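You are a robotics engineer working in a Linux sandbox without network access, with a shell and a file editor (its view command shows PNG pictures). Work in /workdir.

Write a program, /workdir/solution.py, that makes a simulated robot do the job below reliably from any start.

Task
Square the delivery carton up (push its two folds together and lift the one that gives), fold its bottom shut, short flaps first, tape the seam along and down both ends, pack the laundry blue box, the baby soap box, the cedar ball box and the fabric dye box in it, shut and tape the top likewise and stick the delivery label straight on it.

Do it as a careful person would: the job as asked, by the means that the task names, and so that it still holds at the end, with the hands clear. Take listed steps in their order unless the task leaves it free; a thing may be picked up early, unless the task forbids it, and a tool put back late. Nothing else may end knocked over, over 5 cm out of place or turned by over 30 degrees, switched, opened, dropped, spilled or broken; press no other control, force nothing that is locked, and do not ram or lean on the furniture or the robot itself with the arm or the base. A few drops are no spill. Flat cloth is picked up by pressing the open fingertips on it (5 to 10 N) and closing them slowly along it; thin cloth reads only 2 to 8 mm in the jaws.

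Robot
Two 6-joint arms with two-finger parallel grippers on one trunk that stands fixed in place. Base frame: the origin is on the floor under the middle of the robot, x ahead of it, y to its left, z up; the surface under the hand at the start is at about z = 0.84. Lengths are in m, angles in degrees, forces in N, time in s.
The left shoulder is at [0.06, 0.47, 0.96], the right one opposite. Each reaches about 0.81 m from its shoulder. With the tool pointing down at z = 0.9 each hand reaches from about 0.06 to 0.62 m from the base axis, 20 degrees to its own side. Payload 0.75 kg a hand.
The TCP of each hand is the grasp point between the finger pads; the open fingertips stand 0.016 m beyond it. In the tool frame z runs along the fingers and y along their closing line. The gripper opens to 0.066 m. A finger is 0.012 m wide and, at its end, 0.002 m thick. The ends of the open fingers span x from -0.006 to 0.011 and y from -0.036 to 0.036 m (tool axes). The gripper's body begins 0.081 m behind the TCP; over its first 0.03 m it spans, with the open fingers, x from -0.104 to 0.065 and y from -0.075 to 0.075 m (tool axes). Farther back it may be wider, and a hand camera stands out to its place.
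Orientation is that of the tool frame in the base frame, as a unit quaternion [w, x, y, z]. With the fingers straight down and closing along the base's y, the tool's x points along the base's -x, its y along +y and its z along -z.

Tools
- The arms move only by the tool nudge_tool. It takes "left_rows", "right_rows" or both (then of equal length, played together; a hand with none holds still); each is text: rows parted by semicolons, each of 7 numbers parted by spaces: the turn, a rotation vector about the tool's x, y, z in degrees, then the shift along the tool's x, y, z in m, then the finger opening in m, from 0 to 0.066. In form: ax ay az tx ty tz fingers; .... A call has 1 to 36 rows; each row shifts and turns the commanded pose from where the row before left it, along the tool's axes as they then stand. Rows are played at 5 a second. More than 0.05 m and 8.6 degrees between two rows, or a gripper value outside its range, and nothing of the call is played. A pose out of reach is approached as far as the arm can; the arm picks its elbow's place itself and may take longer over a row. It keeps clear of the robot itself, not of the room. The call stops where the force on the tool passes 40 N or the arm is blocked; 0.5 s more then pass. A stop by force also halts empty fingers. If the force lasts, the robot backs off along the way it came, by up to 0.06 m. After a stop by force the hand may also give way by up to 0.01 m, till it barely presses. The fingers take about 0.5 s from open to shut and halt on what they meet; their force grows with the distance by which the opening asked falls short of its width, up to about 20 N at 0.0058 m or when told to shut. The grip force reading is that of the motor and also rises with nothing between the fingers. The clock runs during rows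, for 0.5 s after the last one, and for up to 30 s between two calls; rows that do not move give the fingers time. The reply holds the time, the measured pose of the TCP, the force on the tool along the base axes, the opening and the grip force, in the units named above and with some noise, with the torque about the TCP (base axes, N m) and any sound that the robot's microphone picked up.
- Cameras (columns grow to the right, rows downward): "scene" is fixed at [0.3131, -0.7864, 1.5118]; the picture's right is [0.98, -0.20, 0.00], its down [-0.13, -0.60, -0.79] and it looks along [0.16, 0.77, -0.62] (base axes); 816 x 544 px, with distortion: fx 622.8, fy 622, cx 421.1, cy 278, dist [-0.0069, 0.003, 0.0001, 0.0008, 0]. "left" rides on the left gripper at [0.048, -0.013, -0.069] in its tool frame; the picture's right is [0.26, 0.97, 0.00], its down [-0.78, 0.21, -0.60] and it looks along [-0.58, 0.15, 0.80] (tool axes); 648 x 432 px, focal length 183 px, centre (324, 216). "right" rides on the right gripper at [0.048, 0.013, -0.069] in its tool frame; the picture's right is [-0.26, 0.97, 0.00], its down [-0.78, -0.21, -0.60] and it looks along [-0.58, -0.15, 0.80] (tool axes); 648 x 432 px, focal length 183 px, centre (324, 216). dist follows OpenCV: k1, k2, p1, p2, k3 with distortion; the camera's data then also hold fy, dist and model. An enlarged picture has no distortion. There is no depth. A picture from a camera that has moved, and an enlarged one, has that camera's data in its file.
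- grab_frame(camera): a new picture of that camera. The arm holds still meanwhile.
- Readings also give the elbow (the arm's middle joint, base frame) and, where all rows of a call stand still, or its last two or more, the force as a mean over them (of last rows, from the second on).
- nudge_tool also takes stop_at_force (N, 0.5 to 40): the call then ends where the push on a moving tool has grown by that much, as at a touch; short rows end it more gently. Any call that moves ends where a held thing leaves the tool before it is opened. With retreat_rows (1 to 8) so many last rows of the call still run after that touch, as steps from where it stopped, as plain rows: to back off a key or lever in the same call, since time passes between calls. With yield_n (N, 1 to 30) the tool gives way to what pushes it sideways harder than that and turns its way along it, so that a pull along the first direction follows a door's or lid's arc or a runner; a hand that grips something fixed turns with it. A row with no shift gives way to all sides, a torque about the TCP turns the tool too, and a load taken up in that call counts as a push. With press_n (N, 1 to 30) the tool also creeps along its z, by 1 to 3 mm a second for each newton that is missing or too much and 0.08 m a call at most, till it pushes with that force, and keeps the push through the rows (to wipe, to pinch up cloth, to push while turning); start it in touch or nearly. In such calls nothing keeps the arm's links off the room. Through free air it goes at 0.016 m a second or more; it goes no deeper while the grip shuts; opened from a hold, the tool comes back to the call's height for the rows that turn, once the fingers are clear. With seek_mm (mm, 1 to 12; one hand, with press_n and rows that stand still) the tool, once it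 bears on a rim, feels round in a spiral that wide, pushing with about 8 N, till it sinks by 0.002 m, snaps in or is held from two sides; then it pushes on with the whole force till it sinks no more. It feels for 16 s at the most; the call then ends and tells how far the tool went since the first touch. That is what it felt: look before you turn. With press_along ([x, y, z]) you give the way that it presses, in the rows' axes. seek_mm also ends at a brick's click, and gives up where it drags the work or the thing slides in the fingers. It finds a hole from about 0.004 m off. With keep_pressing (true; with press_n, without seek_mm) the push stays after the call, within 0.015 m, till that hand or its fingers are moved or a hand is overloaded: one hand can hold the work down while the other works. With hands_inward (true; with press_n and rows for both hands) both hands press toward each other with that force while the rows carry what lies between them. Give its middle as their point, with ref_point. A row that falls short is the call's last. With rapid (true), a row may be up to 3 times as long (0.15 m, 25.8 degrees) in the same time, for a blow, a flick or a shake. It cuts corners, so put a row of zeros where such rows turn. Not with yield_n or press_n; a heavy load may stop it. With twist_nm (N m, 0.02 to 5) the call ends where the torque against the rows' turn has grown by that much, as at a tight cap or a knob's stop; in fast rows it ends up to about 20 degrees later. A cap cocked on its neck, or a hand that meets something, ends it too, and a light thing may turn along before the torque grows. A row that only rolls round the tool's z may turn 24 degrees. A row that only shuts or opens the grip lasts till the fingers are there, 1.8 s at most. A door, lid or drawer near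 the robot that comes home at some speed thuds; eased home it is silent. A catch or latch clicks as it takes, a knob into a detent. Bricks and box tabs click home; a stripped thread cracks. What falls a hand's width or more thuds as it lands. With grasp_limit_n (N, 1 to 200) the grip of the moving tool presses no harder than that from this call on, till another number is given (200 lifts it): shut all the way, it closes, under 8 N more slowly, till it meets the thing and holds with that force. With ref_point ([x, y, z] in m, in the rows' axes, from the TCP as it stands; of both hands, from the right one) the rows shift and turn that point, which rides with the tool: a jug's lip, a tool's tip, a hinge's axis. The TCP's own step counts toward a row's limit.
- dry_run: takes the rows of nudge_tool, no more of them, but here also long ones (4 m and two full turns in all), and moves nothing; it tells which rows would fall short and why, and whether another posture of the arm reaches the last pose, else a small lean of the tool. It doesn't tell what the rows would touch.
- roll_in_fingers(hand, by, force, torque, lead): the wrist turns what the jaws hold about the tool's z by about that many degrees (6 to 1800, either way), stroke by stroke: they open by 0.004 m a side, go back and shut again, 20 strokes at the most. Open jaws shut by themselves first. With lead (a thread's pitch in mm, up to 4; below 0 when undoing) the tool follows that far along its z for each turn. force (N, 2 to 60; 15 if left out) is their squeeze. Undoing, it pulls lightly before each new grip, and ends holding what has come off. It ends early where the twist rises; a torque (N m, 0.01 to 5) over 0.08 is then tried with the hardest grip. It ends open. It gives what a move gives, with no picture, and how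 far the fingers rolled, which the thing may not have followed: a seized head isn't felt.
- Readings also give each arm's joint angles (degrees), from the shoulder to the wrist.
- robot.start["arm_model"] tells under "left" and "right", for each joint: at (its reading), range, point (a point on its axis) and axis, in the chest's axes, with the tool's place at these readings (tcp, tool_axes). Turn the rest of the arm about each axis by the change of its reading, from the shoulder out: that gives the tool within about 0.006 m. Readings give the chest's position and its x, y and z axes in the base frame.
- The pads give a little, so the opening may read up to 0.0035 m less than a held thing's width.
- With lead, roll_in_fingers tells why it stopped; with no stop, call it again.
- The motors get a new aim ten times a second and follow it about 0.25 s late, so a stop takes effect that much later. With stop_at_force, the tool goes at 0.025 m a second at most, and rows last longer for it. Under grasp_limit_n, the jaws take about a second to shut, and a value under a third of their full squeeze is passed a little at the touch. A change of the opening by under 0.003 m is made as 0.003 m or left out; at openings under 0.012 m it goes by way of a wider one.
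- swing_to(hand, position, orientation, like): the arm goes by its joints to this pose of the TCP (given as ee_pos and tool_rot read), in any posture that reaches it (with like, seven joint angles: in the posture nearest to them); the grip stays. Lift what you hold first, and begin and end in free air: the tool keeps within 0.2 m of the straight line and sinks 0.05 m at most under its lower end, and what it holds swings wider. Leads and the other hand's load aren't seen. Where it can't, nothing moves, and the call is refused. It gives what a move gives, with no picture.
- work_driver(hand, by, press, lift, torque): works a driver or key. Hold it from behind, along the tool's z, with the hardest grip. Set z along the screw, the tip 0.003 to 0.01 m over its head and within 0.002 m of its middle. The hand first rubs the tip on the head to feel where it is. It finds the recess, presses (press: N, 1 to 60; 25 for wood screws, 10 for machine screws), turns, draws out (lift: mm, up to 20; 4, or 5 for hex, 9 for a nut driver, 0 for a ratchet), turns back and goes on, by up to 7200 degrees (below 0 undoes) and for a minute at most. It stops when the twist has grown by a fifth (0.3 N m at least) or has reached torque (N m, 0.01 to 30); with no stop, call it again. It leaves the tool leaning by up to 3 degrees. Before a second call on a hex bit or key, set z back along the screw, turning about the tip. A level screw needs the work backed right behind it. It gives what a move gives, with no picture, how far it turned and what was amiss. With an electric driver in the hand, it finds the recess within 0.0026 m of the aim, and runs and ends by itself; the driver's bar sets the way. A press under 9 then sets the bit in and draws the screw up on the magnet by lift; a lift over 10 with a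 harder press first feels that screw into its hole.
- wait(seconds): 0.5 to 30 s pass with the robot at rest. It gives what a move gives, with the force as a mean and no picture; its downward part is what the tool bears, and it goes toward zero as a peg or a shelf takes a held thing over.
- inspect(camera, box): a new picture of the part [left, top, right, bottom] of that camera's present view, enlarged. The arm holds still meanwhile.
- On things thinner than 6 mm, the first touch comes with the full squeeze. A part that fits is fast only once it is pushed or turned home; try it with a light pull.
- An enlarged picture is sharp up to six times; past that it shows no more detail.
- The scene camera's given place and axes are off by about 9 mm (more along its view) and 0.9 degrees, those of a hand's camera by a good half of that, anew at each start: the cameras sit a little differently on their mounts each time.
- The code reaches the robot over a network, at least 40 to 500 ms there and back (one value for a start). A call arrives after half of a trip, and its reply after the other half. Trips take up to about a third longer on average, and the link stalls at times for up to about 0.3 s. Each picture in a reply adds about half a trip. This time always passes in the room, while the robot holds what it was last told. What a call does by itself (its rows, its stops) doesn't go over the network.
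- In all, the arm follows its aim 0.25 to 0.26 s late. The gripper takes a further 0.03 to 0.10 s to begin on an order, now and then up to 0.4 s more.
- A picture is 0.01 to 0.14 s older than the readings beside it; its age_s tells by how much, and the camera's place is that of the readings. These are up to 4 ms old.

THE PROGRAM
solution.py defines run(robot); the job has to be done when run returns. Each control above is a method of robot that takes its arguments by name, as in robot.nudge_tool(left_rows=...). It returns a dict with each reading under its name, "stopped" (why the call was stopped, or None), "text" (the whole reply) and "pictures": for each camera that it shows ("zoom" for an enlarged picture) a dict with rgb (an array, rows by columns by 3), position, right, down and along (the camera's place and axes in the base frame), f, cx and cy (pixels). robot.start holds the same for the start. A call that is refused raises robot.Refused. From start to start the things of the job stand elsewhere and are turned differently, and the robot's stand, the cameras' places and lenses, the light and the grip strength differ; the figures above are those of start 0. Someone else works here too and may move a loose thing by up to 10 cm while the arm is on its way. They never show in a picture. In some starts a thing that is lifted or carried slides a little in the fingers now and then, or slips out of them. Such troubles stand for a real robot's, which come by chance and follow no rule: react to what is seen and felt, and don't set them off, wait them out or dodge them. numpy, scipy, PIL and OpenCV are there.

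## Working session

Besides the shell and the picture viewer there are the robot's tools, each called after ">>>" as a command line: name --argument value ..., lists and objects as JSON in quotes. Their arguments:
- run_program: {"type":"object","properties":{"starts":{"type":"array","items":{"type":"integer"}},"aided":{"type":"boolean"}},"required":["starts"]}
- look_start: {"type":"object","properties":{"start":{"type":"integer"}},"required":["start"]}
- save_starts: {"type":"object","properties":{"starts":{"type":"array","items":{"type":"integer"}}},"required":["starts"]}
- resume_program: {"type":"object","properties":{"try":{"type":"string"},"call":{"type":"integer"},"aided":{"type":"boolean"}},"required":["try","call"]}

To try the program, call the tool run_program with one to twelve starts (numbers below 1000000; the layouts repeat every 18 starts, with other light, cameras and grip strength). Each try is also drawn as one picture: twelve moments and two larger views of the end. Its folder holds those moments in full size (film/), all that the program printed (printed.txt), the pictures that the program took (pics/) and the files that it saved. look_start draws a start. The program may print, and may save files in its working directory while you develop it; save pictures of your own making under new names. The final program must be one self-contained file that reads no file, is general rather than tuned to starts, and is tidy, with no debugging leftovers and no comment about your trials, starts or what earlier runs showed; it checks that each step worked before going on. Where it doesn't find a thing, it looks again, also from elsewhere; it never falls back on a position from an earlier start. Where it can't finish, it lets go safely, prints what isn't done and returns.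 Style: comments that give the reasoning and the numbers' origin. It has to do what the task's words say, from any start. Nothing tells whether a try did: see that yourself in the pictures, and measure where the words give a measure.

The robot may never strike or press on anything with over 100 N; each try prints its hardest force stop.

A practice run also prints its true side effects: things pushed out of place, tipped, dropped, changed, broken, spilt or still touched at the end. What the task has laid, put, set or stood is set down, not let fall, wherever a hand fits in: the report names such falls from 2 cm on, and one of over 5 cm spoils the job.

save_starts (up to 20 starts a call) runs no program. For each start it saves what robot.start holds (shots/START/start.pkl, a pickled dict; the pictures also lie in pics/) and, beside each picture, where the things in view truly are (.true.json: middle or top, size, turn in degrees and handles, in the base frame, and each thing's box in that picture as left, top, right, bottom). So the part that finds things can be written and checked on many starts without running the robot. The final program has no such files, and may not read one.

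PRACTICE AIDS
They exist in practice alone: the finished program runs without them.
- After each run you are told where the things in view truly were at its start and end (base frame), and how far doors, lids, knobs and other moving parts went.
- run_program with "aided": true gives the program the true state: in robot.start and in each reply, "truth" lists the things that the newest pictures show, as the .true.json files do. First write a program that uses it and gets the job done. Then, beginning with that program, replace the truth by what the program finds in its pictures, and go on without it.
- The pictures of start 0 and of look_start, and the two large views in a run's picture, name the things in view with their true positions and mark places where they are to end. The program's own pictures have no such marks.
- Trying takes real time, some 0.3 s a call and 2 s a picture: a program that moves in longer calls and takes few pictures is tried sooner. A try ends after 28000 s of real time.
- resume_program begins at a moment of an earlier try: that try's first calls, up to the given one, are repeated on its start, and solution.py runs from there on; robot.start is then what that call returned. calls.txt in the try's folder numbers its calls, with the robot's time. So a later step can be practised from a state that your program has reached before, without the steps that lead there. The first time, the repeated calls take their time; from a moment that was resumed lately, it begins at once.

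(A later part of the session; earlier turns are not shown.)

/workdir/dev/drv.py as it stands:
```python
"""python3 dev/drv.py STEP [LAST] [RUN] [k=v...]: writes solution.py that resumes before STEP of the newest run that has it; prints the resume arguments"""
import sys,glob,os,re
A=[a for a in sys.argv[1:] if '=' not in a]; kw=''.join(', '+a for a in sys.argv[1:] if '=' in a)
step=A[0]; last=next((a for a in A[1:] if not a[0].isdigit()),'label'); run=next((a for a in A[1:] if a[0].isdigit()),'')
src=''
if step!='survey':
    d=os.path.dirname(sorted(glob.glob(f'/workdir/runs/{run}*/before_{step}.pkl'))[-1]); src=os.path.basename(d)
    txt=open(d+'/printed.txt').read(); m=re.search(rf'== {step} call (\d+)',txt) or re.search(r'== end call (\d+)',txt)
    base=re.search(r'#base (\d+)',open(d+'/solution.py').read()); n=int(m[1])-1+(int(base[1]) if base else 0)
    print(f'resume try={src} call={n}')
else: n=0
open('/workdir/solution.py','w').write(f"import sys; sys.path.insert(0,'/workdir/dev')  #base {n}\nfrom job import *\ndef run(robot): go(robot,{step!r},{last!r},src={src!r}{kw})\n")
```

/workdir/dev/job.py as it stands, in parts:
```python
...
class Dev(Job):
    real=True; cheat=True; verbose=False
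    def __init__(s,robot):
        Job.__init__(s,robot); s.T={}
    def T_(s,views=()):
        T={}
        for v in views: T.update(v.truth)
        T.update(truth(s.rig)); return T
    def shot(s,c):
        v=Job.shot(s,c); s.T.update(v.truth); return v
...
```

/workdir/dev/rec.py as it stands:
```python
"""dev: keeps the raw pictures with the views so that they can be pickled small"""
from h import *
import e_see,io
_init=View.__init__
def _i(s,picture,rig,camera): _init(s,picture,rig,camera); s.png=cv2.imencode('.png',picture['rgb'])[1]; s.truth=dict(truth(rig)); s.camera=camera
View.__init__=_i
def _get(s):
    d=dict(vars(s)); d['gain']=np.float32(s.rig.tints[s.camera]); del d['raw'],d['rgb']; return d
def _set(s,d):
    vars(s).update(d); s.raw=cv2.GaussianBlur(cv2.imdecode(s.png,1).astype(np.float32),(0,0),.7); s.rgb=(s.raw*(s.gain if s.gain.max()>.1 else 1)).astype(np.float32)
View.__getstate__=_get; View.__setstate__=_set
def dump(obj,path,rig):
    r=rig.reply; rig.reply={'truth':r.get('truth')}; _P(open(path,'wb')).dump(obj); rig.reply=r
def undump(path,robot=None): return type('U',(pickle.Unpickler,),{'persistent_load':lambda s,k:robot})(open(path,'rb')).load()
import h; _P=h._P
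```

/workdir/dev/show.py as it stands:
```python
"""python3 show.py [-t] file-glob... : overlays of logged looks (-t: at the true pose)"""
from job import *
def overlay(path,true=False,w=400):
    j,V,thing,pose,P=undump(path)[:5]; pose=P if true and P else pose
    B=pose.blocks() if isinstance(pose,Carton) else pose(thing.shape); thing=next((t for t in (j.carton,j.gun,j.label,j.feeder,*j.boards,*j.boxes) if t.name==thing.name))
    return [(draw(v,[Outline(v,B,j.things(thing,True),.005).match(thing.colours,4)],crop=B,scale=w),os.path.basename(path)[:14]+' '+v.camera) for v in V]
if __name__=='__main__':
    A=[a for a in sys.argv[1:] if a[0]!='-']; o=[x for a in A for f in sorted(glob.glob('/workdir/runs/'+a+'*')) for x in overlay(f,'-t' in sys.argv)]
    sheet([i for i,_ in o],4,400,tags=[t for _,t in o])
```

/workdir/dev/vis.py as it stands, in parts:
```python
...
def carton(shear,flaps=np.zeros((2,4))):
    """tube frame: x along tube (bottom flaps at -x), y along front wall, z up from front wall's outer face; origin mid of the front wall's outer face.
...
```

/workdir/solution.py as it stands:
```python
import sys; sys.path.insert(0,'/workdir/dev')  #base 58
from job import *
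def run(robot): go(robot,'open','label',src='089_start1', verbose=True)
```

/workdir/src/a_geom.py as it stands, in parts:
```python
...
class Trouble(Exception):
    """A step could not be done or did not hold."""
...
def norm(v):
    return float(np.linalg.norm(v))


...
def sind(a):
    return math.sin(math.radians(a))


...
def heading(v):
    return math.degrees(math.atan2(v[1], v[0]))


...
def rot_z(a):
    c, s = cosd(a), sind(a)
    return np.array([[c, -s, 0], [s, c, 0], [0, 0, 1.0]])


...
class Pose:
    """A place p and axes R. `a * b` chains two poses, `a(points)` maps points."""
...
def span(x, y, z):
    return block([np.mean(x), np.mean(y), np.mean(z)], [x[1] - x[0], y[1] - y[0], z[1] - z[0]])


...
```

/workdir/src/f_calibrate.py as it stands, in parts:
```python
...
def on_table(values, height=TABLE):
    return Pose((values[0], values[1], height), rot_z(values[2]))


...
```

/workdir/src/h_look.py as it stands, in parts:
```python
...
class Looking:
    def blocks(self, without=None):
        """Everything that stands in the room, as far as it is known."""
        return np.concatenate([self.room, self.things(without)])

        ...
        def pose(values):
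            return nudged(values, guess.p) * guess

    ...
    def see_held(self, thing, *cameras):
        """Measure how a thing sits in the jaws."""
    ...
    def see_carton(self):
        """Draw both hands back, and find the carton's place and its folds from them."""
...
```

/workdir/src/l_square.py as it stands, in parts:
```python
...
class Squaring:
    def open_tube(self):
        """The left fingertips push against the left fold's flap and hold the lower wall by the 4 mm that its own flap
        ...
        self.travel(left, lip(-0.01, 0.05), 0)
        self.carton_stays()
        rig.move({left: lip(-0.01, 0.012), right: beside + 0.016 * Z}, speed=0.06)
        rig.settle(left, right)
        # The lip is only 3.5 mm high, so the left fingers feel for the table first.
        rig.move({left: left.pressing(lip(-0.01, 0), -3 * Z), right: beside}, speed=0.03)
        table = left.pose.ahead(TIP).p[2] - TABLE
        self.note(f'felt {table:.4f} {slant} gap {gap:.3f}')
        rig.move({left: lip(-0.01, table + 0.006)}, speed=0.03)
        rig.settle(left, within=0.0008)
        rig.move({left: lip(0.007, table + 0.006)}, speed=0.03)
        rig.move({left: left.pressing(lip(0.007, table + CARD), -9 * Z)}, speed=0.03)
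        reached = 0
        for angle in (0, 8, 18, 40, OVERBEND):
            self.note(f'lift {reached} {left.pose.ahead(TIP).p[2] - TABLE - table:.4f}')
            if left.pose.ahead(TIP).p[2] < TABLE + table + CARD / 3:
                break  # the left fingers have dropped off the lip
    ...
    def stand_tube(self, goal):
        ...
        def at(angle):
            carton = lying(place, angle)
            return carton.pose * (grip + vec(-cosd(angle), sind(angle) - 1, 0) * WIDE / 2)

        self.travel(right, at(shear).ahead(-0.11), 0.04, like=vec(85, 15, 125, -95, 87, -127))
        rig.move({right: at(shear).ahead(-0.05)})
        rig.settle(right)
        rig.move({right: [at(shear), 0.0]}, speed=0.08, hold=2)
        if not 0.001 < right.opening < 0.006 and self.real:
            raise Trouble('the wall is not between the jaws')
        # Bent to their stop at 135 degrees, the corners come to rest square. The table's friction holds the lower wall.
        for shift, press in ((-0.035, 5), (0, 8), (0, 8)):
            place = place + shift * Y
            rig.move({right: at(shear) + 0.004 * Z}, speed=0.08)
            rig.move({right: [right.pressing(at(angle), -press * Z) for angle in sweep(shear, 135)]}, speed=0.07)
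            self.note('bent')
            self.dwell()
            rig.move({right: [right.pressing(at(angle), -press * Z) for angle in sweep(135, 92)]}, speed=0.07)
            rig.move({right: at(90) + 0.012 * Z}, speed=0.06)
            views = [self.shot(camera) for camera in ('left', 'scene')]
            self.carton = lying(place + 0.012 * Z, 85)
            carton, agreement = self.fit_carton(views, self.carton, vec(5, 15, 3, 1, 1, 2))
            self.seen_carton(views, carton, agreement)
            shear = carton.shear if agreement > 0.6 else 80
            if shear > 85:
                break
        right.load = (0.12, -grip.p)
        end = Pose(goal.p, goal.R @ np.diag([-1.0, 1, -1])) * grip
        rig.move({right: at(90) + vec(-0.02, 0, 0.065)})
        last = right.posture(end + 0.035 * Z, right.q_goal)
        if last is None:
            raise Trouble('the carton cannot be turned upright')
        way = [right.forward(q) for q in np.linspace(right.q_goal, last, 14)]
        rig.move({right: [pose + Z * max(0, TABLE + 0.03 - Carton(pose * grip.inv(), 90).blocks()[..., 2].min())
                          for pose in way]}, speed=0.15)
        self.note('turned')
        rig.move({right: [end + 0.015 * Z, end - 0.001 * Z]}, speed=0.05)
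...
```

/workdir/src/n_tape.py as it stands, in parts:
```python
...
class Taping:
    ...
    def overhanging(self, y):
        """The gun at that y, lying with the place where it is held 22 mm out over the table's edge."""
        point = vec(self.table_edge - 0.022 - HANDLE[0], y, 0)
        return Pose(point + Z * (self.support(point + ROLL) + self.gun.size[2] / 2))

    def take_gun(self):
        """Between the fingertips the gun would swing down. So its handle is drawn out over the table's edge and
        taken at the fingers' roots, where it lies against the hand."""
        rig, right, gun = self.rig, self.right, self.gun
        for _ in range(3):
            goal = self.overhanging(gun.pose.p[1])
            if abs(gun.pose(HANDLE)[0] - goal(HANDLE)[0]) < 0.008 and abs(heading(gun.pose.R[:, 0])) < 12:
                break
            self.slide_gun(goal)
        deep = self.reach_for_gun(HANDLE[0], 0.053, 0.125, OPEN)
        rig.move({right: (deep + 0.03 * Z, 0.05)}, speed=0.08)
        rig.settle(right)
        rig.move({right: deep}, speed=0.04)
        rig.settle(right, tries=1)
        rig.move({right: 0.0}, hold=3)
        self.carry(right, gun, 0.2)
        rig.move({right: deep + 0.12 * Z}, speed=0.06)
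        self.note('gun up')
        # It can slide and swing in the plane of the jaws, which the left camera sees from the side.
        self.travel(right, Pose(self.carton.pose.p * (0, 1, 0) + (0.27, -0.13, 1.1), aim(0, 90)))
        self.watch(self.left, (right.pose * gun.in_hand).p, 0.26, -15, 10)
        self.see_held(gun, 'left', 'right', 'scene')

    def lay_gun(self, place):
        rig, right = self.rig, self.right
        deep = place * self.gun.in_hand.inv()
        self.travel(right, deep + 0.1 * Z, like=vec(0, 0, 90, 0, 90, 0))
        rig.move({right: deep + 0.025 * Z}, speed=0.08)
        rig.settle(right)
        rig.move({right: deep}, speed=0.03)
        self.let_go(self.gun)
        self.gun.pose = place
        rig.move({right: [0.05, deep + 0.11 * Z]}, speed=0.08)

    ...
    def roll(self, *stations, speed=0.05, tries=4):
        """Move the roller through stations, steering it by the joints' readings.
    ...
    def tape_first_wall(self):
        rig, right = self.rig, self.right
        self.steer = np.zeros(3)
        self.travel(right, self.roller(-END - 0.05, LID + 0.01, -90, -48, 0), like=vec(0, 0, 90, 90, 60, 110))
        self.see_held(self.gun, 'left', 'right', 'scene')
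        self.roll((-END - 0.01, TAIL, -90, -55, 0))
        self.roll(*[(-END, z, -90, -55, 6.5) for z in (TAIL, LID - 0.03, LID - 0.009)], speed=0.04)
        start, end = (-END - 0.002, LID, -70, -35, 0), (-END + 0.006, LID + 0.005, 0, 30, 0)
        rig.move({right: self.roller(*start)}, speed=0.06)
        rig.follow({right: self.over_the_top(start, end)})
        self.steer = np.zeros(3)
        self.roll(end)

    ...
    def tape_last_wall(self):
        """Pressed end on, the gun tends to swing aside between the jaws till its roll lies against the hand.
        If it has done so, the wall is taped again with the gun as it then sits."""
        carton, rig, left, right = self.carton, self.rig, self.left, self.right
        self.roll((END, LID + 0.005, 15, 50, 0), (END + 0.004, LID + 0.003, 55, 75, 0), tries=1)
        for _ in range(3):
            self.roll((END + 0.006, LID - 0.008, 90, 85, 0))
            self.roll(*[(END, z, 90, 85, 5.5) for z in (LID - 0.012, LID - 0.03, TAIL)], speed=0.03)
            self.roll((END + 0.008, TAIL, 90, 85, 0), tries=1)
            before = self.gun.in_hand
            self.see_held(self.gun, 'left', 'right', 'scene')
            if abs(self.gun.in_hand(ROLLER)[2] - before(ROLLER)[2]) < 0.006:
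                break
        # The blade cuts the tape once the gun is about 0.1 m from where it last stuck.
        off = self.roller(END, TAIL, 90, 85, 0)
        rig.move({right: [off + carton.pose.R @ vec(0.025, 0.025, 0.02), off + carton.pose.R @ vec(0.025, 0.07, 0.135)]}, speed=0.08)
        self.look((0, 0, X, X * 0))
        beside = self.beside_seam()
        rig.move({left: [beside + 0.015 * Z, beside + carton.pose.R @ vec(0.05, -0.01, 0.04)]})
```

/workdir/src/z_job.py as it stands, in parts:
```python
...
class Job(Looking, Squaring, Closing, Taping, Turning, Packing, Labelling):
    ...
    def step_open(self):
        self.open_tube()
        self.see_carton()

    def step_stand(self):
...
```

>>> resume_program --try "089_start1" --call 58 --aided true

```text
start 1: the program ran to its end; ended at 113 s after 32 calls; force stops 1, the hardest at 48 N; side effects: none; picture: runs/095_start1/film.png
truly, at the start (base frame, m): laundry blue box middle [0.427, 0.199, 0.869], turned -90.0 degrees; delivery carton inside top [0.4, -0.115, 0.918], turned -90.0 degrees; baby soap box middle [0.427, 0.089, 0.868], turned -90.0 degrees; cedar ball box middle [0.342, 0.2, 0.87], turned -90.0 degrees; fabric dye box middle [0.342, 0.09, 0.867], turned -90.0 degrees; delivery label middle [0.552, 0.143, 0.926], turned -90.0 degrees; delivery carton left bottom flap middle [0.36, -0.08, 0.848], turned to 0.0 degrees (shut 90.0, open 0.0); delivery carton front bottom flap middle [0.356, -0.115, 0.842], turned to 0.0 degrees (shut 90.0, open 0.0); delivery carton left wall middle [0.445, -0.08, 0.848], turned to 2.0 degrees (shut 90.0, open 0.0); delivery carton back bottom flap middle [0.356, -0.265, 0.851], turned to 0.0 degrees (shut 90.0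, open 0.0); goods board middle [0.472, 0.144, 0.845], turned -90.0 degrees; delivery carton right bottom flap middle [0.36, -0.3, 0.844], turned to -0.0 degrees (shut 90.0, open 0.0); delivery carton back wall middle [0.445, -0.265, 0.851], turned to 178.0 degrees (shut 90.0, open 0.0); delivery carton left top flap middle [0.53, -0.08, 0.848], turned to 0.0 degrees (shut 90.0, open 0.0); delivery carton front top flap middle [0.534, -0.115, 0.842], turned to 0.0 degrees (shut 90.0, open 0.0); label feeder middle [0.578, 0.143, 0.888], turned -90.0 degrees
truly, at the end (base frame, m): delivery carton middle [0.455, -0.11, 0.842], turned -93.0 degrees; laundry blue box middle [0.427, 0.199, 0.869], turned -90.0 degrees; delivery carton inside top [0.41, -0.108, 0.919], turned -93.0 degrees; baby soap box middle [0.427, 0.089, 0.868], turned -90.0 degrees; cedar ball box middle [0.342, 0.2, 0.87], turned -90.0 degrees; fabric dye box middle [0.342, 0.09, 0.867], turned -90.0 degrees; delivery label middle [0.552, 0.143, 0.926], turned -90.0 degrees; delivery carton back bottom flap middle [0.358, -0.255, 0.851], turned to 0.0 degrees (shut 90.0, open 0.0); delivery carton right bottom flap middle [0.36, -0.291, 0.844], turned to 0.0 degrees (shut 90.0, open 0.0); delivery carton front bottom flap middle [0.366, -0.106, 0.842], turned to -0.0 degrees (shut 90.0, open 0.0); delivery carton back wall middle [0.447, -0.26, 0.851], turned to 178.0 degrees (shut 90.0, open 0.0); delivery carton right wall middle [0.445, -0.295, 0.844], turned to 2.0 degrees (shut 90.0, open 0.0); delivery carton left bottom flap middle [0.372, -0.071, 0.848], turned to 0.0 degrees (shut 90.0, open 0.0); delivery carton left wall middle [0.457, -0.075, 0.848], turned to 2.0 degrees (shut 90.0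, open 0.0); delivery carton back top flap middle [0.535, -0.265, 0.851], turned to 0.0 degrees (shut 90.0, open 0.0); delivery carton right top flap middle [0.53, -0.3, 0.844], turned to 0.0 degrees (shut 90.0, open 0.0)
truly, parts that move: delivery carton left bottom flap turns from 90 (shut) to 0 (open) degrees: 0 at the start, 0 to 0 on the way, 0 at the end; delivery carton front bottom flap turns from 90 (shut) to 0 (open) degrees: 0 at the start, 0 to 0 on the way, -0 at the end; delivery carton left wall turns from 90 (shut) to 0 (open) degrees: 2 at the start, 2 to 2 on the way, 2 at the end; delivery carton back bottom flap turns from 90 (shut) to 0 (open) degrees: 0 at the start, 0 to 0 on the way, 0 at the end; delivery carton right bottom flap turns from 90 (shut) to 0 (open) degrees: -0 at the start, -0 to -0 on the way, 0 at the end; delivery carton back wall turns from 90 (shut) to 0 (open) degrees: 178 at the start, 178 to 178 on the way, 178 at the end; delivery carton left top flap turns from 90 (shut) to 0 (open) degrees: 0 at the start, 0 to 0 on the way, 0 at the end; delivery carton front top flap turns from 90 (shut) to 0 (open) degrees: 0 at the start, 0 to 0 on the way, 0 at the end
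== open call 1 t=0
[7] see carton 0.98 [ 452 -195  846] s 89 sh 2 [0 0 0 0] err [ 0.1 -0.3 -0.3] -0.1 -0.0 [0 0 0 0]
   felt -0.0008 -25 gap 0.009 n=12 dC [0 0 1] ds 0 sh 2 [0 0 0 0] l[ 0 -2  5] op0 r[0 1 0] op66
   lift 0 0.0003 n=18 dC [ 4 -1  1] ds -2 sh 2 [0 0 0 0] l[ 0 -4 14] op0 r[-1  2 -1] op66
[27] see carton 0.98 [ 458 -190  846] s 86 sh 3 [0 0 0 0] err [-0.2  0.4  0.2] -0.1 0.5 [0 0 0 0]
== stand call 27 t=17
refused right [  84.  -11.  141.  -91.   88. -140.] [ 84.  40. 142. -92.  90. -88.] it found no way there; nothing moved
TROUBLE a move was stopped: stopped in row 3 (right hand): the force on the tool passed its limit at 48 N (the readings are from after the stop); the commanded pose is now the measured one call 33
Traceback (most recent call last):
  File "/workdir/dev/job.py", line 72, in go
    try: getattr(j,'step_'+name.rstrip('2'))()
         ~~~~~~~~~~~~~~~~~~~~~~~~~~~~~~~~~~~^^
  File "/workdir/src/z_job.py", line 34, in step_stand
    self.stand_tube(self.work_place(False))
    ~~~~~~~~~~~~~~~^^^^^^^^^^^^^^^^^^^^^^^^
  File "/workdir/src/l_square.py", line 72, in stand_tube
    rig.move({right: at(shear).ahead(-0.05)})
    ~~~~~~~~^^^^^^^^^^^^^^^^^^^^^^^^^^^^^^^^^
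  File "/workdir/src/b_arm.py", line 283, in move
    raise Stopped(f'a move was stopped: {stop}')
a_geom.Stopped: a move was stopped: stopped in row 3 (right hand): the force on the tool passed its limit at 48 N (the readings are from after the stop); the commanded pose is now the measured one
```

```bash
cd /workdir; sed -i 's/table + 0.006)/table + 0.008)/g' src/l_square.py
python3 - <<'EOF'
p='/workdir/src/z_job.py'; s=open(p).read()
s=s.replace("""        self.open_tube()
        self.see_carton()
""","""        for _ in range(5):
            self.open_tube()
            self.see_carton()
            if self.carton.shear > 60:
                return
        raise Trouble('the carton could not be opened')
""")
open(p,'w').write(s)
EOF
python3 dev/drv.py open 089 verbose=True
```

```text
resume try=089_start1 call=58
```

>>> resume_program --try "089_start1" --call 58 --aided true

```text
start 1: the program ran to its end; ended at 413 s after 190 calls; force stops 1, the hardest at 40 N; side effects: pc gun is still touched; picture: runs/096_start1/film.png
truly, at the start (base frame, m): laundry blue box middle [0.427, 0.199, 0.869], turned -90.0 degrees; delivery carton inside top [0.4, -0.115, 0.918], turned -90.0 degrees; baby soap box middle [0.427, 0.089, 0.868], turned -90.0 degrees; cedar ball box middle [0.342, 0.2, 0.87], turned -90.0 degrees; fabric dye box middle [0.342, 0.09, 0.867], turned -90.0 degrees; delivery label middle [0.552, 0.143, 0.926], turned -90.0 degrees; delivery carton left bottom flap middle [0.36, -0.08, 0.848], turned to 0.0 degrees (shut 90.0, open 0.0); delivery carton front bottom flap middle [0.356, -0.115, 0.842], turned to 0.0 degrees (shut 90.0, open 0.0); delivery carton left wall middle [0.445, -0.08, 0.848], turned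 to 2.0 degrees (shut 90.0, open 0.0); delivery carton back bottom flap middle [0.356, -0.265, 0.851], turned to 0.0 degrees (shut 90.0, open 0.0); goods board middle [0.472, 0.144, 0.845], turned -90.0 degrees; delivery carton right bottom flap middle [0.36, -0.3, 0.844], turned to -0.0 degrees (shut 90.0, open 0.0); delivery carton back wall middle [0.445, -0.265, 0.851], turned to 178.0 degrees (shut 90.0, open 0.0); delivery carton left top flap middle [0.53, -0.08, 0.848], turned to 0.0 degrees (shut 90.0, open 0.0); delivery carton front top flap middle [0.534, -0.115, 0.842], turned to 0.0 degrees (shut 90.0, open 0.0); label feeder middle [0.578, 0.143, 0.888], turned -90.0 degrees
truly, at the end (base frame, m): delivery carton middle [0.439, -0.106, 0.966], turned 124.0 degrees; laundry blue box middle [0.427, 0.199, 0.869], turned -90.0 degrees; delivery carton inside top [0.376, -0.15, 1.011], turned 124.0 degrees; baby soap box middle [0.427, 0.089, 0.868], turned -90.0 degrees; cedar ball box middle [0.342, 0.2, 0.87], turned -90.0 degrees; fabric dye box middle [0.342, 0.09, 0.867], turned -90.0 degrees; delivery label middle [0.552, 0.143, 0.926], turned -90.0 degrees; red tape gun middle [0.331, -0.633, 0.886], turned 0.0 degrees; delivery carton right bottom flap middle [0.332, -0.087, 1.013], turned to 90.0 degrees (shut 90.0, open 0.0); delivery carton right wall middle [0.311, -0.055, 0.966], turned to 88.0 degrees (shut 90.0, open 0.0); delivery carton front bottom flap middle [0.407, -0.128, 1.017], turned to 90.3 degrees (shut 90.0, open 0.0); delivery carton back bottom flap middle [0.341, -0.167, 1.017], turned to 90.2 degrees (shut 90.0, open 0.0); delivery carton back wall middle [0.309, -0.189, 0.966], turned to 92.0 degrees (shut 90.0, open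 0.0); delivery carton left bottom flap middle [0.417, -0.208, 1.013], turned to 90.0 degrees (shut 90.0, open 0.0); delivery carton front top flap middle [0.439, -0.107, 0.878], turned to 0.7 degrees (shut 90.0, open 0.0); tape gun board middle [0.463, -0.471, 0.845], turned -95.0 degrees
truly, parts that move: delivery carton left bottom flap turns from 90 (shut) to 0 (open) degrees: 0 at the start, 0 to 148.2 on the way, 90 at the end; delivery carton front bottom flap turns from 90 (shut) to 0 (open) degrees: 0 at the start, -0.1 to 90.4 on the way, 90.3 at the end; delivery carton left wall turns from 90 (shut) to 0 (open) degrees: 2 at the start, 2 to 135 on the way, 88 at the end; delivery carton back bottom flap turns from 90 (shut) to 0 (open) degrees: 0 at the start, -0.1 to 90.3 on the way, 90.2 at the end; delivery carton right bottom flap turns from 90 (shut) to 0 (open) degrees: -0 at the start, -0 to 145.4 on the way, 90 at the end; delivery carton back wall turns from 90 (shut) to 0 (open) degrees: 178 at the start, 45 to 178 on the way, 92 at the end; delivery carton left top flap turns from 90 (shut) to 0 (open) degrees: 0 at the start, 0 to 0 on the way, -0 at the end; delivery carton front top flap turns from 90 (shut) to 0 (open) degrees: 0 at the start, -2.4 to 2.2 on the way, 0.7 at the end
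 -106 0 dC [ 0 -1  0] ro [-103    5   13] miss [ 0 -2 -1] st [1 0 3] piv1
   -70 0 dC [ 0 -1  0] ro [-68   4  13] miss [ 1  0 -1] st [2 1 1] piv0 rip
   -30 0 dC [ 0 -1  0] ro [-31   5  12] miss [ 4  1 -1] st [5 1 1] piv0 rip
   15 0 dC [ 3 -1  0] ro [17  5 12] miss [-2  1  0] st [4 2 0] piv0 rip, rip
   60 0 dC [ 3 -1  0] ro [60  6 12] miss [ 2 -1  1] st [5 1 1] piv1 rip
   100 0 dC [ 4 -1  1] ro [103   6  13] miss [0 0 1] st [5 1 2] piv1 rip
   114 5 dC [ 3 -1  0] ro [116   8  11] miss [-1 -2  5] st [-1 -2  4] piv1
   118 3 dC [ 3 -1  0] ro [124   8   6] miss [ 1 -1  2] st [ 0 -2  5] piv1
   120 -8 dC [ 3 -1  0] ro [129   8 -11] miss [0 0 2] st [ 0 -2  6] piv0
   114 -12 dC [-1 -5  0] ro [126   8  -9] miss [ 0 -2 -2] st [-1 -3  5] piv0 rip
   114 -30 dC [-2 -5  0] ro [125   5 -22] miss [-1  0 -6] st [-1 -4  1] piv0 rip
   114 -51 dC [-3 -6  0] ro [126   5 -49] miss [-1  1 -2] st [-1 -3  0] piv0 rip
   122 -51 dC [-3 -6  0] ro [135   5 -58] miss [1 1 6] st [ 0 -3  4] piv0
[174] see gun held 0.58 roller err [-4  3 -2] piv -0.0 true 0.4 [-69  17 -53]
   0 -52 dC [-3 -6  0] ro [157  72  79] miss [0 0 0] st [ 0 -3  4] piv0 snap
== lay call 176 t=210
refused right [ -3. -19. 105.  74. -32. -22.] [-44. -25. 115.   0.  90. -44.] it found no way there; nothing moved
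refused right [ -3. -19. 105.  74. -32. -22.] [-28. -23. 111.  30.  41. -35.] it found no way there; nothing moved
refused right [ -3. -19. 105.  74. -32. -22.] [-18. -21. 108.  47.  12. -30.] it found no way there; nothing moved
TROUBLE a move was stopped: stopped in row 4 (right hand): the force on the tool passed its limit at 40 N (the readings are from after the stop); the commanded pose is now the measured one call 191
Traceback (most recent call last):
  File "/workdir/dev/job.py", line 72, in go
    try: getattr(j,'step_'+name.rstrip('2'))()
         ~~~~~~~~~~~~~~~~~~~~~~~~~~~~~~~~~~~^^
  File "/workdir/src/z_job.py", line 59, in step_lay
    self.lay_gun(self.overhanging(self.boards[0].pose.p[1] - 0.16))
    ~~~~~~~~~~~~^^^^^^^^^^^^^^^^^^^^^^^^^^^^^^^^^^^^^^^^^^^^^^^^^^^
  File "/workdir/src/n_tape.py", line 86, in lay_gun
    rig.move({right: deep}, speed=0.03)
    ~~~~~~~~^^^^^^^^^^^^^^^^^^^^^^^^^^^
  File "/workdir/src/b_arm.py", line 283, in move
    raise Stopped(f'a move was stopped: {stop}')
a_geom.Stopped: a move was stopped: stopped in row 4 (right hand): the force on the tool passed its limit at 40 N (the readings are from after the stop); the commanded pose is now the measured one
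```

```bash
cd /workdir; head -62 runs/096*/printed.txt | cut -c1-150; python3 dev/show.py 096_start1/looks/*gun_held
```

```text
== open call 1 t=0
[7] see carton 0.99 [ 452 -195  846] s 89 sh 2 [0 0 0 0] err [ 0.1 -0.2 -0.1] -0.1 0.0 [0 0 0 0]
   felt -0.0010 -25 gap 0.009 n=10 dC [0 0 1] ds 0 sh 2 [0 0 0 0] l[ 0 -1  5] op0 r[1 0 1] op66
   lift 0 0.0040 n=16 dC [2 0 0] ds -1 sh 2 [0 0 0 0] l[ 2 -5 18] op0 r[1 0 1] op66
   lift 0 0.0033 n=17 dC [2 0 0] ds -1 sh 2 [0 0 0 0] l[ 1 -5 17] op0 r[ 3 -6  2] op66
   lift 8 0.0034 n=18 dC [2 1 9] ds -1 sh 8 [0 0 0 0] l[ 1 -5 17] op0 r[ 2 -6 -2] op66
   lift 18 0.0034 n=19 dC [ 2  4 21] ds -1 sh 18 [0 0 0 0] l[ 1 -5 17] op0 r[ 2 -6 -2] op66
   lift 40 0.0033 n=20 dC [ 3 18 46] ds -1 sh 40 [0 0 0 0] l[ 1 -5 17] op0 r[ 2 -5 -1] op66
[32] see carton 0.97 [ 456 -121  918] s 89 sh 89 [0 0 0 0] err [ 0.4 -0.1 -0.1] 0.1 0.1 [0 0 0 0]
== stand call 32 t=32
   bent n=42 dC [  3  13 -21] ds -1 sh 135 [1 0 0 0] l[ 0  0 -4] op66 r[ 0 -1  7] op3
[47] see carton 0.95 [ 460 -158  929] s 88 sh 91 [0 0 0 0] err [-0.  -0.   0.3] 0.0 -0.2 [-1 0 0 0]
   turned n=49 dC [-83   9  68] ds 33 sh 90 [1 0 0 0] l[ 0 -1 -6] op66 r[ 0 -1  0] op3
[58] see carton 0.89 [ 372 -149  966] s 121 sh 89 [ 2 0 -1 2] err [-0.8  0.1  0.1] 0.1 -0.1 [ 1 0 -1 2]
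== short call 58 t=68
   short n=64 dC [0 0 0] ds -0 sh 90 [  1 106   0 106] l[1 0 8] op66 r[0 2 5] op66
[73] see carton 0.89 [ 372 -149  966] s 121 sh 90 [ 2 68 -1 67] err [-0.3  0.1 -0. ] 0.0 0.0 [ 1 3 -1 1]
== crease call 73 t=88
   astride n=75 dC [ 2 -5  0] ds 0 sh 90 [  1 146   0  66] l[0 2 0] op66 r[ 2 -1  3] op18
   astride n=81 dC [-1  0  7] ds -0 sh 91 [  1  89   0 141] l[-1  3  1] op66 r[-1  1  7] op18
[88] see carton 0.90 [ 376 -152  966] s 121 sh 91 [ 3 89 -1 90] err [0.1 0.1 0. ] -0.3 -0.3 [ 2 0 -1 2]
== long call 88 t=114
   long 15 n=98 dC [1 1 0] ds -0 sh 92 [10 89 13 88] l[14  9  2] op0 r[-3  0 -1] op66
   long 45 n=99 dC [-1  0  0] ds -0 sh 92 [37 89 47 88] l[15  8 13] op0 r[-2  1  4] op66
   long 92 n=100 dC [-4 -2  0] ds -0 sh 92 [90 90 90 90] l[ 1 -1 17] op0 r[ 2  2 10] op66
[109] see carton 0.87 [ 375 -152  966] s 121 sh 92 [56 90 51 90] err [ 0.4  0.1 -0.1] 0.3 0.3 [ 3 0 -2 2]
== gun call 109 t=137
[111] see gun  0.75 err [ 3.   0.4 -0.1] yaw 1.5
[119] see gun  0.86 err [ 1.6  1.2 -0.1] yaw 0.7
[121] see gun  0.57 err [ 1.4  1.4 -0.1] yaw 0.5
   gun up n=125 dC [0 0 0] ds -0 sh 92 [53 90 53 89] l[-2  2  0] op66 r[-2  0 -3] op11
[132] see gun held 0.67 roller err [-2 -1  2] piv 0.4 true 0.5 [-71  17 -53]
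== tape call 132 t=156
[140] see gun held 0.56 roller err [-1 -4 -7] piv 0.2 true 1.1 [-70  20 -49]
   -124 -51 dC [ 0 -1  0] ro [-136    2  -54] miss [ 1 -1  6] st [ 1 -1  4] piv1
   -124 -51 dC [ 0 -1  0] ro [-135    2  -51] miss [0 0 3] st [1 0 6] piv1
   -124 -51 dC [ 0 -1  0] ro [-135    3  -49] miss [0 1 1] st [1 0 7] piv0
   -114 -51 dC [ 0 -1  0] ro [-127    2  -41] miss [-5  0 -3] st [-3  0  5] piv1 rip
   -114 -51 dC [ 0 -1  0] ro [-127    2  -42] miss [-2 -1 -3] st [-4  0  3] piv1
   -114 -51 dC [ 0 -1  0] ro [-127    3  -42] miss [-1  1 -3] st [-5  0  1] piv0
   -114 -51 dC [ 0 -1  0] ro [-127    3  -42] miss [ 0  0 -2] st [-5  1 -1] piv0
   -114 -30 dC [ 0 -1  0] ro [-128    5  -29] miss [ 0 -1  5] st [-5  0  2] piv0 rip
   -114 -9 dC [ 0 -1  0] ro [-120    3    5] miss [ 7  1 -8] st [ 0  0 -4] piv0 rip
   -108 5 dC [ 0 -1  0] ro [-109    4   13] miss [1 0 3] st [1 0 2] piv0
   -108 5 dC [ 0 -1  0] ro [-106    6   15] miss [-1 -1  3] st [ 0 -1  4] piv0
   -108 5 dC [ 0 -1  0] ro [-104    5   15] miss [-3  0  1] st [-2 -1  5] piv0
   -106 0 dC [ 0 -1  0] ro [-104    1   13] miss [ 4  4 -3] st [1 2 3] piv0
   -106 0 dC [ 0 -1  0] ro [-103    5   13] miss [ 0 -2 -1] st [1 0 3] piv1
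   -70 0 dC [ 0 -1  0] ro [-68   4  13] miss [ 1  0 -1] st [2 1 1] piv0 rip
   -30 0 dC [ 0 -1  0] ro [-31   5  12] miss [ 4  1 -1] st [5 1 1] piv0 rip
   15 0 dC [ 3 -1  0] ro [17  5 12] miss [-2  1  0] st [4 2 0] piv0 rip, rip
   60 0 dC [ 3 -1  0] ro [60  6 12] miss [ 2 -1  1] st [5 1 1] piv1 rip
   100 0 dC [ 4 -1  1] ro [103   6  13] miss [0 0 1] st [5 1 2] piv1 rip
   114 5 dC [ 3 -1  0] ro [116   8  11] miss [-1 -2  5] st [-1 -2  4] piv1
   118 3 dC [ 3 -1  0] ro [124   8   6] miss [ 1 -1  2] st [ 0 -2  5] piv1
   120 -8 dC [ 3 -1  0] ro [129   8 -11] miss [0 0 2] st [ 0 -2  6] piv0
   114 -12 dC [-1 -5  0] ro [126   8  -9] miss [ 0 -2 -2] st [-1 -3  5] piv0 rip
   114 -30 dC [-2 -5  0] ro [125   5 -22] miss [-1  0 -6] st [-1 -4  1] piv0 rip
   114 -51 dC [-3 -6  0] ro [126   5 -49] miss [-1  1 -2] st [-1 -3  0] piv0 rip
   122 -51 dC [-3 -6  0] ro [135   5 -58] miss [1 1 6] st [ 0 -3  4] piv0
[174] see gun held 0.58 roller err [-4  3 -2] piv -0.0 true 0.4 [-69  17 -53]
   0 -52 dC [-3 -6  0] ro [157  72  79] miss [0 0 0] st [ 0 -3  4] piv0 snap
```

View /tmp/m.png

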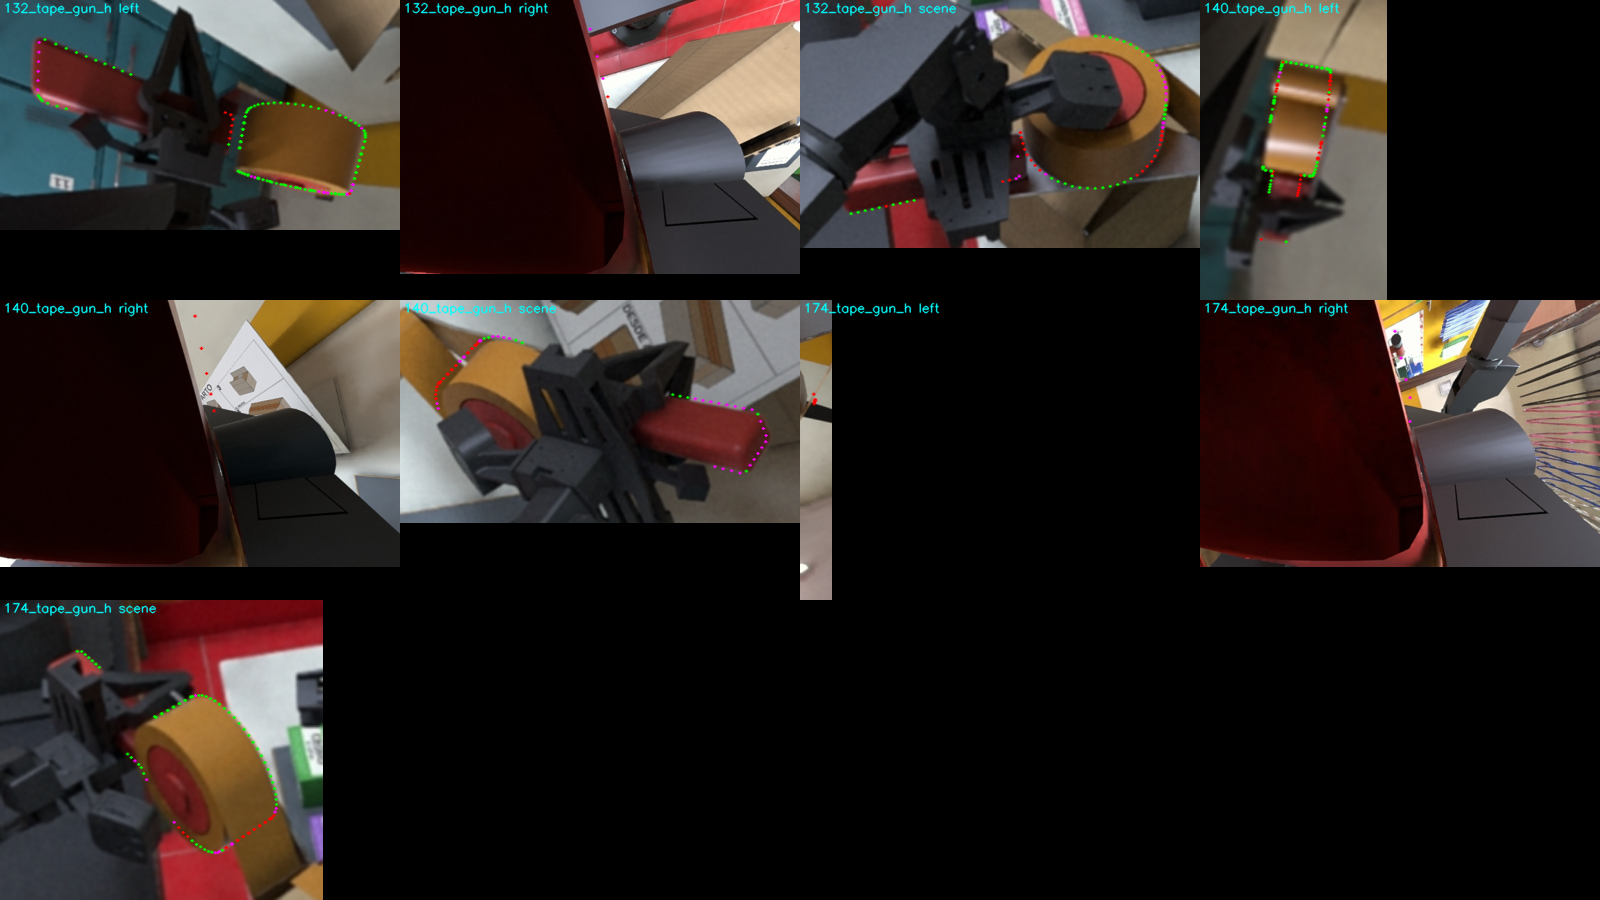

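```bash
cd /workdir; grep -h "^edge" runs/08[89]*/printed.txt; grep -n "table_edge" src/*.py | cut -c1-170; python3 - <<'EOF'
import sys; sys.path.insert(0,'/workdir/dev')
from job import *
for r in ('089_start1','088_start6'):
    f=sorted(glob.glob(f'/workdir/runs/{r}/looks/*cal*'))[0]; j,views=undump(f)
    flat=j.carton.blocks(); near=flat.min((0,1))[0]
    over=[v for v in views if v.pose.p[0]>near]
    v,d,a=fit(over, lambda values: Pose((values[0], 0, TABLE), rot_z(values[1]))(span((0, 1), (-1.5, 1.5), (-0.001, 0))[None]),vec(near - 0.04, 0), vec(0.05, 1), ['white'], flat, (70, 25, 8, 4), step=0.02)
    G=j.rig.gauge; print(r,len(over),v,d,a,'gauge yaw',heading(G.R[:,0]),G(vec(.27,0,0)),G(vec(.27,-.63,0)))
EOF
```

```text
edge 0.31507473663041086 0.32727272727272727
edge 0.280616686498689 0.36403508771929827
edge 0.28028403155768106 0.2823397075365579
src/h_look.py:119:        (self.table_edge, _), _, agreement = fit(
src/h_look.py:122:        print('edge', self.table_edge, agreement)
src/h_look.py:123:        corners = (self.table_edge, right - 0.35), (far + 0.1, left + 0.35)
src/h_look.py:146:        self.room = np.array([PLATFORM, span((self.table_edge, 1.1), (-0.9, 0.9), (0.7, TABLE)),
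src/n_tape.py:54:        point = vec(self.table_edge - 0.022 - HANDLE[0], y, 0)
src/p_pack.py:80:        place = Pose((min(self.table_edge + 0.03, 0.35), 0.0, 1.04), rot_z(-90) @ rot_y(12))
src/z_job.py:24:            x = self.table_edge + 0.065
src/z_job.py:26:        x = max(0.375, self.table_edge + 0.06)
089_start1 7 [ 0.28  -0.652] [0.001 0.055] 0.2823397075365579 gauge yaw -0.7549600773984838 [ 0.279 -0.002  0.   ] [ 0.271 -0.632  0.   ]Traceback (most recent call last):
  File "<stdin>", line 8, in <module>
AttributeError: 'Rig' object has no attribute 'gauge'
```

```bash
cd /workdir; cat > /tmp/e.py <<'EOF'
def sub(p,*pairs):
    s=open(p).read()
    for a,b in pairs:
        assert a in s,(p,a); s=s.replace(a,b)
    open(p,'w').write(s)
EOF
cp /tmp/e.py dev/ed.py; cat > /tmp/e.py <<'EOF'
import sys; sys.path.insert(0,'/workdir/dev')
from ed import *
sub('src/h_look.py',("(self.table_edge, _), _, agreement","(self.table_edge, self.table_slant), _, agreement"),
 ("span((self.table_edge, 1.1), (-0.9, 0.9), (0.7, TABLE)),","on_table((self.table_edge, 0, self.table_slant))(span((0, 0.8), (-0.9, 0.9), (-0.14, 0))),"))
sub('src/n_tape.py',("self.table_edge - 0.022 - HANDLE[0], y, 0)","self.table_edge - y * sind(self.table_slant) - 0.027 - HANDLE[0], y, 0)"),("22 mm out","27 mm out"),
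 ("""        self.see_held(self.gun, 'left', 'right', 'scene')
        self.roll((-END - 0.01""","""        self.gun_has_shifted()
        self.roll((-END - 0.01"""),
 ("""            before = self.gun.in_hand
            self.see_held(self.gun, 'left', 'right', 'scene')
            if abs(self.gun.in_hand(ROLLER)[2] - before(ROLLER)[2]) < 0.006:
""","""            if not self.gun_has_shifted():
"""),
 ("self.see_held(gun, 'left', 'right', 'scene')","self.see_held(gun, 'left', 'scene')"),
 ("    def lay_gun(",'''    def gun_has_shifted(self):
        """Over the carton the cameras see the gun to about 5 mm only, so just a larger change is believed."""
        before = self.gun.in_hand
        self.see_held(self.gun, 'left', 'scene')
        if norm(self.gun.in_hand(ROLLER) - before(ROLLER)) < 0.009:
            self.gun.in_hand = before
        return self.gun.in_hand is not before

    def lay_gun('''))
sub('src/l_square.py',("""        for shift, press in ((-0.035, 5), (0, 8), (0, 8)):
""","""        for shift, press in ((-0.035, 5), (0, 8), (0, 8)):
            if shear > 86:
                break
"""),("""            if shear > 85:
                break
""",""),("at(90) + vec(-0.02, 0, 0.065)","at(90) + vec(-0.02, -0.02, 0.065)"))
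sub('dev/job.py',("real=True; cheat=True;","real=True; table_slant=-.65; cheat=False;"))
EOF
python3 /tmp/e.py; python3 dev/drv.py gun 096 verbose=True
```

```text
resume try=096_start1 call=166
```

>>> resume_program --try "096_start1" --call 166 --aided true

```text
start 1: the program ran to its end; ended at 716 s after 273 calls; force stops 1, the hardest at 40 N; side effects: pc carton left top is still touched; pc carton back top is still touched; pc carton right top is still touched; picture: runs/097_start1/film.png
truly, at the start (base frame, m): laundry blue box middle [0.427, 0.199, 0.869], turned -90.0 degrees; delivery carton inside top [0.4, -0.115, 0.918], turned -90.0 degrees; baby soap box middle [0.427, 0.089, 0.868], turned -90.0 degrees; cedar ball box middle [0.342, 0.2, 0.87], turned -90.0 degrees; fabric dye box middle [0.342, 0.09, 0.867], turned -90.0 degrees; delivery label middle [0.552, 0.143, 0.926], turned -90.0 degrees; delivery carton left bottom flap middle [0.36, -0.08, 0.848], turned to 0.0 degrees (shut 90.0, open 0.0); delivery carton front bottom flap middle [0.356, -0.115, 0.842], turned to 0.0 degrees (shut 90.0, open 0.0); delivery carton left wall middle [0.445, -0.08, 0.848], turned to 2.0 degrees (shut 90.0, open 0.0); delivery carton back bottom flap middle [0.356, -0.265, 0.851], turned to 0.0 degrees (shut 90.0, open 0.0); goods board middle [0.472, 0.144, 0.845], turned -90.0 degrees; delivery carton right bottom flap middle [0.36, -0.3, 0.844], turned to -0.0 degrees (shut 90.0, open 0.0); delivery carton back wall middle [0.445, -0.265, 0.851], turned to 178.0 degrees (shut 90.0, open 0.0); delivery carton left top flap middle [0.53, -0.08, 0.848], turned to 0.0 degrees (shut 90.0, open 0.0); delivery carton front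 top flap middle [0.534, -0.115, 0.842], turned to 0.0 degrees (shut 90.0, open 0.0); label feeder middle [0.578, 0.143, 0.888], turned -90.0 degrees
truly, at the end (base frame, m): delivery carton middle [0.291, -0.192, 0.896], turned 137.0 degrees; laundry blue box middle [0.333, -0.076, 0.87], turned -49.0 degrees; delivery carton inside top [0.342, -0.135, 0.852], turned 137.0 degrees; baby soap box middle [0.4, -0.143, 0.866], turned 137.0 degrees; cedar ball box middle [0.28, -0.126, 0.872], turned -42.0 degrees; fabric dye box middle [0.353, -0.195, 0.865], turned 137.0 degrees; delivery label middle [0.552, 0.143, 0.926], turned -90.0 degrees; delivery carton back top flap middle [0.394, -0.079, 0.985], turned to 1.0 degrees (shut 90.0, open 0.0); delivery carton front bottom flap middle [0.315, -0.163, 0.846], turned to 90.0 degrees (shut 90.0, open 0.0); delivery carton right top flap middle [0.287, -0.081, 0.93], turned to 114.4 degrees (shut 90.0, open 0.0); delivery carton left top flap middle [0.396, -0.187, 0.931], turned to 103.7 degrees (shut 90.0, open 0.0); delivery carton front top flap middle [0.278, -0.209, 0.978], turned to -34.5 degrees (shut 90.0, open 0.0); delivery carton back wall middle [0.392, -0.076, 0.896], turned to 91.9 degrees (shut 90.0, open 0.0); delivery carton back bottom flap middle [0.365, -0.103, 0.845], turned to 89.9 degrees (shut 90.0, open 0.0); delivery carton right bottom flap middle [0.287, -0.082, 0.852], turned to 89.7 degrees (shut 90.0, open 0.0); delivery carton left bottom flap middle [0.393, -0.184, 0.847], turned to 89.7 degrees (shut 90.0, open 0.0)
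truly, parts that move: delivery carton left bottom flap turns from 90 (shut) to 0 (open) degrees: 0 at the start, 0 to 148.2 on the way, 89.7 at the end; delivery carton front bottom flap turns from 90 (shut) to 0 (open) degrees: 0 at the start, -0.1 to 90.3 on the way, 90 at the end; delivery carton left wall turns from 90 (shut) to 0 (open) degrees: 2 at the start, 2 to 135 on the way, 88 at the end; delivery carton back bottom flap turns from 90 (shut) to 0 (open) degrees: 0 at the start, -0.1 to 90.3 on the way, 89.9 at the end; delivery carton right bottom flap turns from 90 (shut) to 0 (open) degrees: -0 at the start, -0 to 90.2 on the way, 89.7 at the end; delivery carton back wall turns from 90 (shut) to 0 (open) degrees: 178 at the start, 45 to 178 on the way, 91.9 at the end; delivery carton left top flap turns from 90 (shut) to 0 (open) degrees: 0 at the start, 0 to 111.5 on the way, 103.7 at the end; delivery carton front top flap turns from 90 (shut) to 0 (open) degrees: 0 at the start, -61.6 to 2.2 on the way, -34.5 at the end
err [-1.  -1.5 -0.8] yaw 0.4 tilt 12
   low n=211 dC [-2  1  0] ds -0 sh 88 [-40   1 -35  -1] l[-2  2  1] op66 r[-1  1  0] op39
[214] see cedar  0.51 err [-12.9  10.9  -0.6] yaw 0.0
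pick fabric dye box [np.float64(0.009199786748998774), 50, 0, 0] [-38.  10. 109. -47.  45. -97.] 0.38139852442742295
[216] see fabric  0.76 err [-1.1 -1.4 -0.1] yaw -0.5
[227] see fabric held 0.83 err [-1.2 -0.4 -0.3] yaw 0.5 tilt 12
[232] see fabric held 0.82 err [-0.9 -1.7 -0.8] yaw 0.1 tilt 12
   low n=237 dC [-2  1  0] ds -0 sh 88 [-40   1 -35  -1] l[-2  3 -1] op66 r[0 0 0] op39
[240] see fabric  0.72 err [-0.2 -1.2 -0.6] yaw -1.3
[246] see carton 0.83 [ 348 -123  891] s 134 sh 89 [-38  3 -36 -1] err [ 1.4 -0.2 -0.7] 0.4 0.8 [ 2 2 -1 0]
== short2 call 246 t=267
   short n=252 dC [-1  0  1] ds -0 sh 88 [-40 108 -35 108] l[ 1 -2  6] op66 r[-1  2  4] op12
[261] see carton 0.89 [ 347 -123  891] s 134 sh 88 [-38 67 -35 65] err [ 0.6  0.2 -0.9] 0.0 0.4 [ 2 1 -1 -2]
== top call 261 t=288
   in n=264 dC [-1  0  1] ds -0 sh 88 [-40  66 -35  68] l[0 1 5] op66 r[1 1 1] op65
   wedge n=265 dC [-2 -2 14] ds -0 sh 88 [-40 106 -35 117] l[0 1 6] op66 r[ 0  0 -2] op63
   far -20 n=271 dC [-4 -3 10] ds 0 sh 88 [-20 105 -34 115] l[4 3 1] op0 r[-1  0 -4] op63
   far 10 n=272 dC [-3 -4  9] ds 0 sh 88 [  2 105 -34 115] l[13  7  5] op0 r[-1 -1 -5] op63
   far 45 n=273 dC [ -1 -10   8] ds 2 sh 88 [  2 105 -34 115] l[36 21 14] op0 r[ 2 -7 -6] op63
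TROUBLE a move was stopped: stopped in row 9 (left hand): the force on the tool passed its limit at 40 N (the readings are from after the stop); the commanded pose is now the measured one call 274
Traceback (most recent call last):
  File "/workdir/dev/job.py", line 72, in go
    try: getattr(j,'step_'+name.rstrip('2'))()
         ~~~~~~~~~~~~~~~~~~~~~~~~~~~~~~~~~~~^^
  File "/workdir/src/z_job.py", line 80, in step_top
    self.fold_long_flaps_over_goods()
    ~~~~~~~~~~~~~~~~~~~~~~~~~~~~~~~^^
  File "/workdir/src/m_close.py", line 118, in fold_long_flaps_over_goods
    rig.move({left: [self.long_flap(left, angle, along, far) for angle in sweep(a, b)]}, speed=0.06)
    ~~~~~~~~^^^^^^^^^^^^^^^^^^^^^^^^^^^^^^^^^^^^^^^^^^^^^^^^^^^^^^^^^^^^^^^^^^^^^^^^^^^^^^^^^^^^^^^^
  File "/workdir/src/b_arm.py", line 283, in move
    raise Stopped(f'a move was stopped: {stop}')
a_geom.Stopped: a move was stopped: stopped in row 9 (left hand): the force on the tool passed its limit at 40 N (the readings are from after the stop); the commanded pose is now the measured one
```

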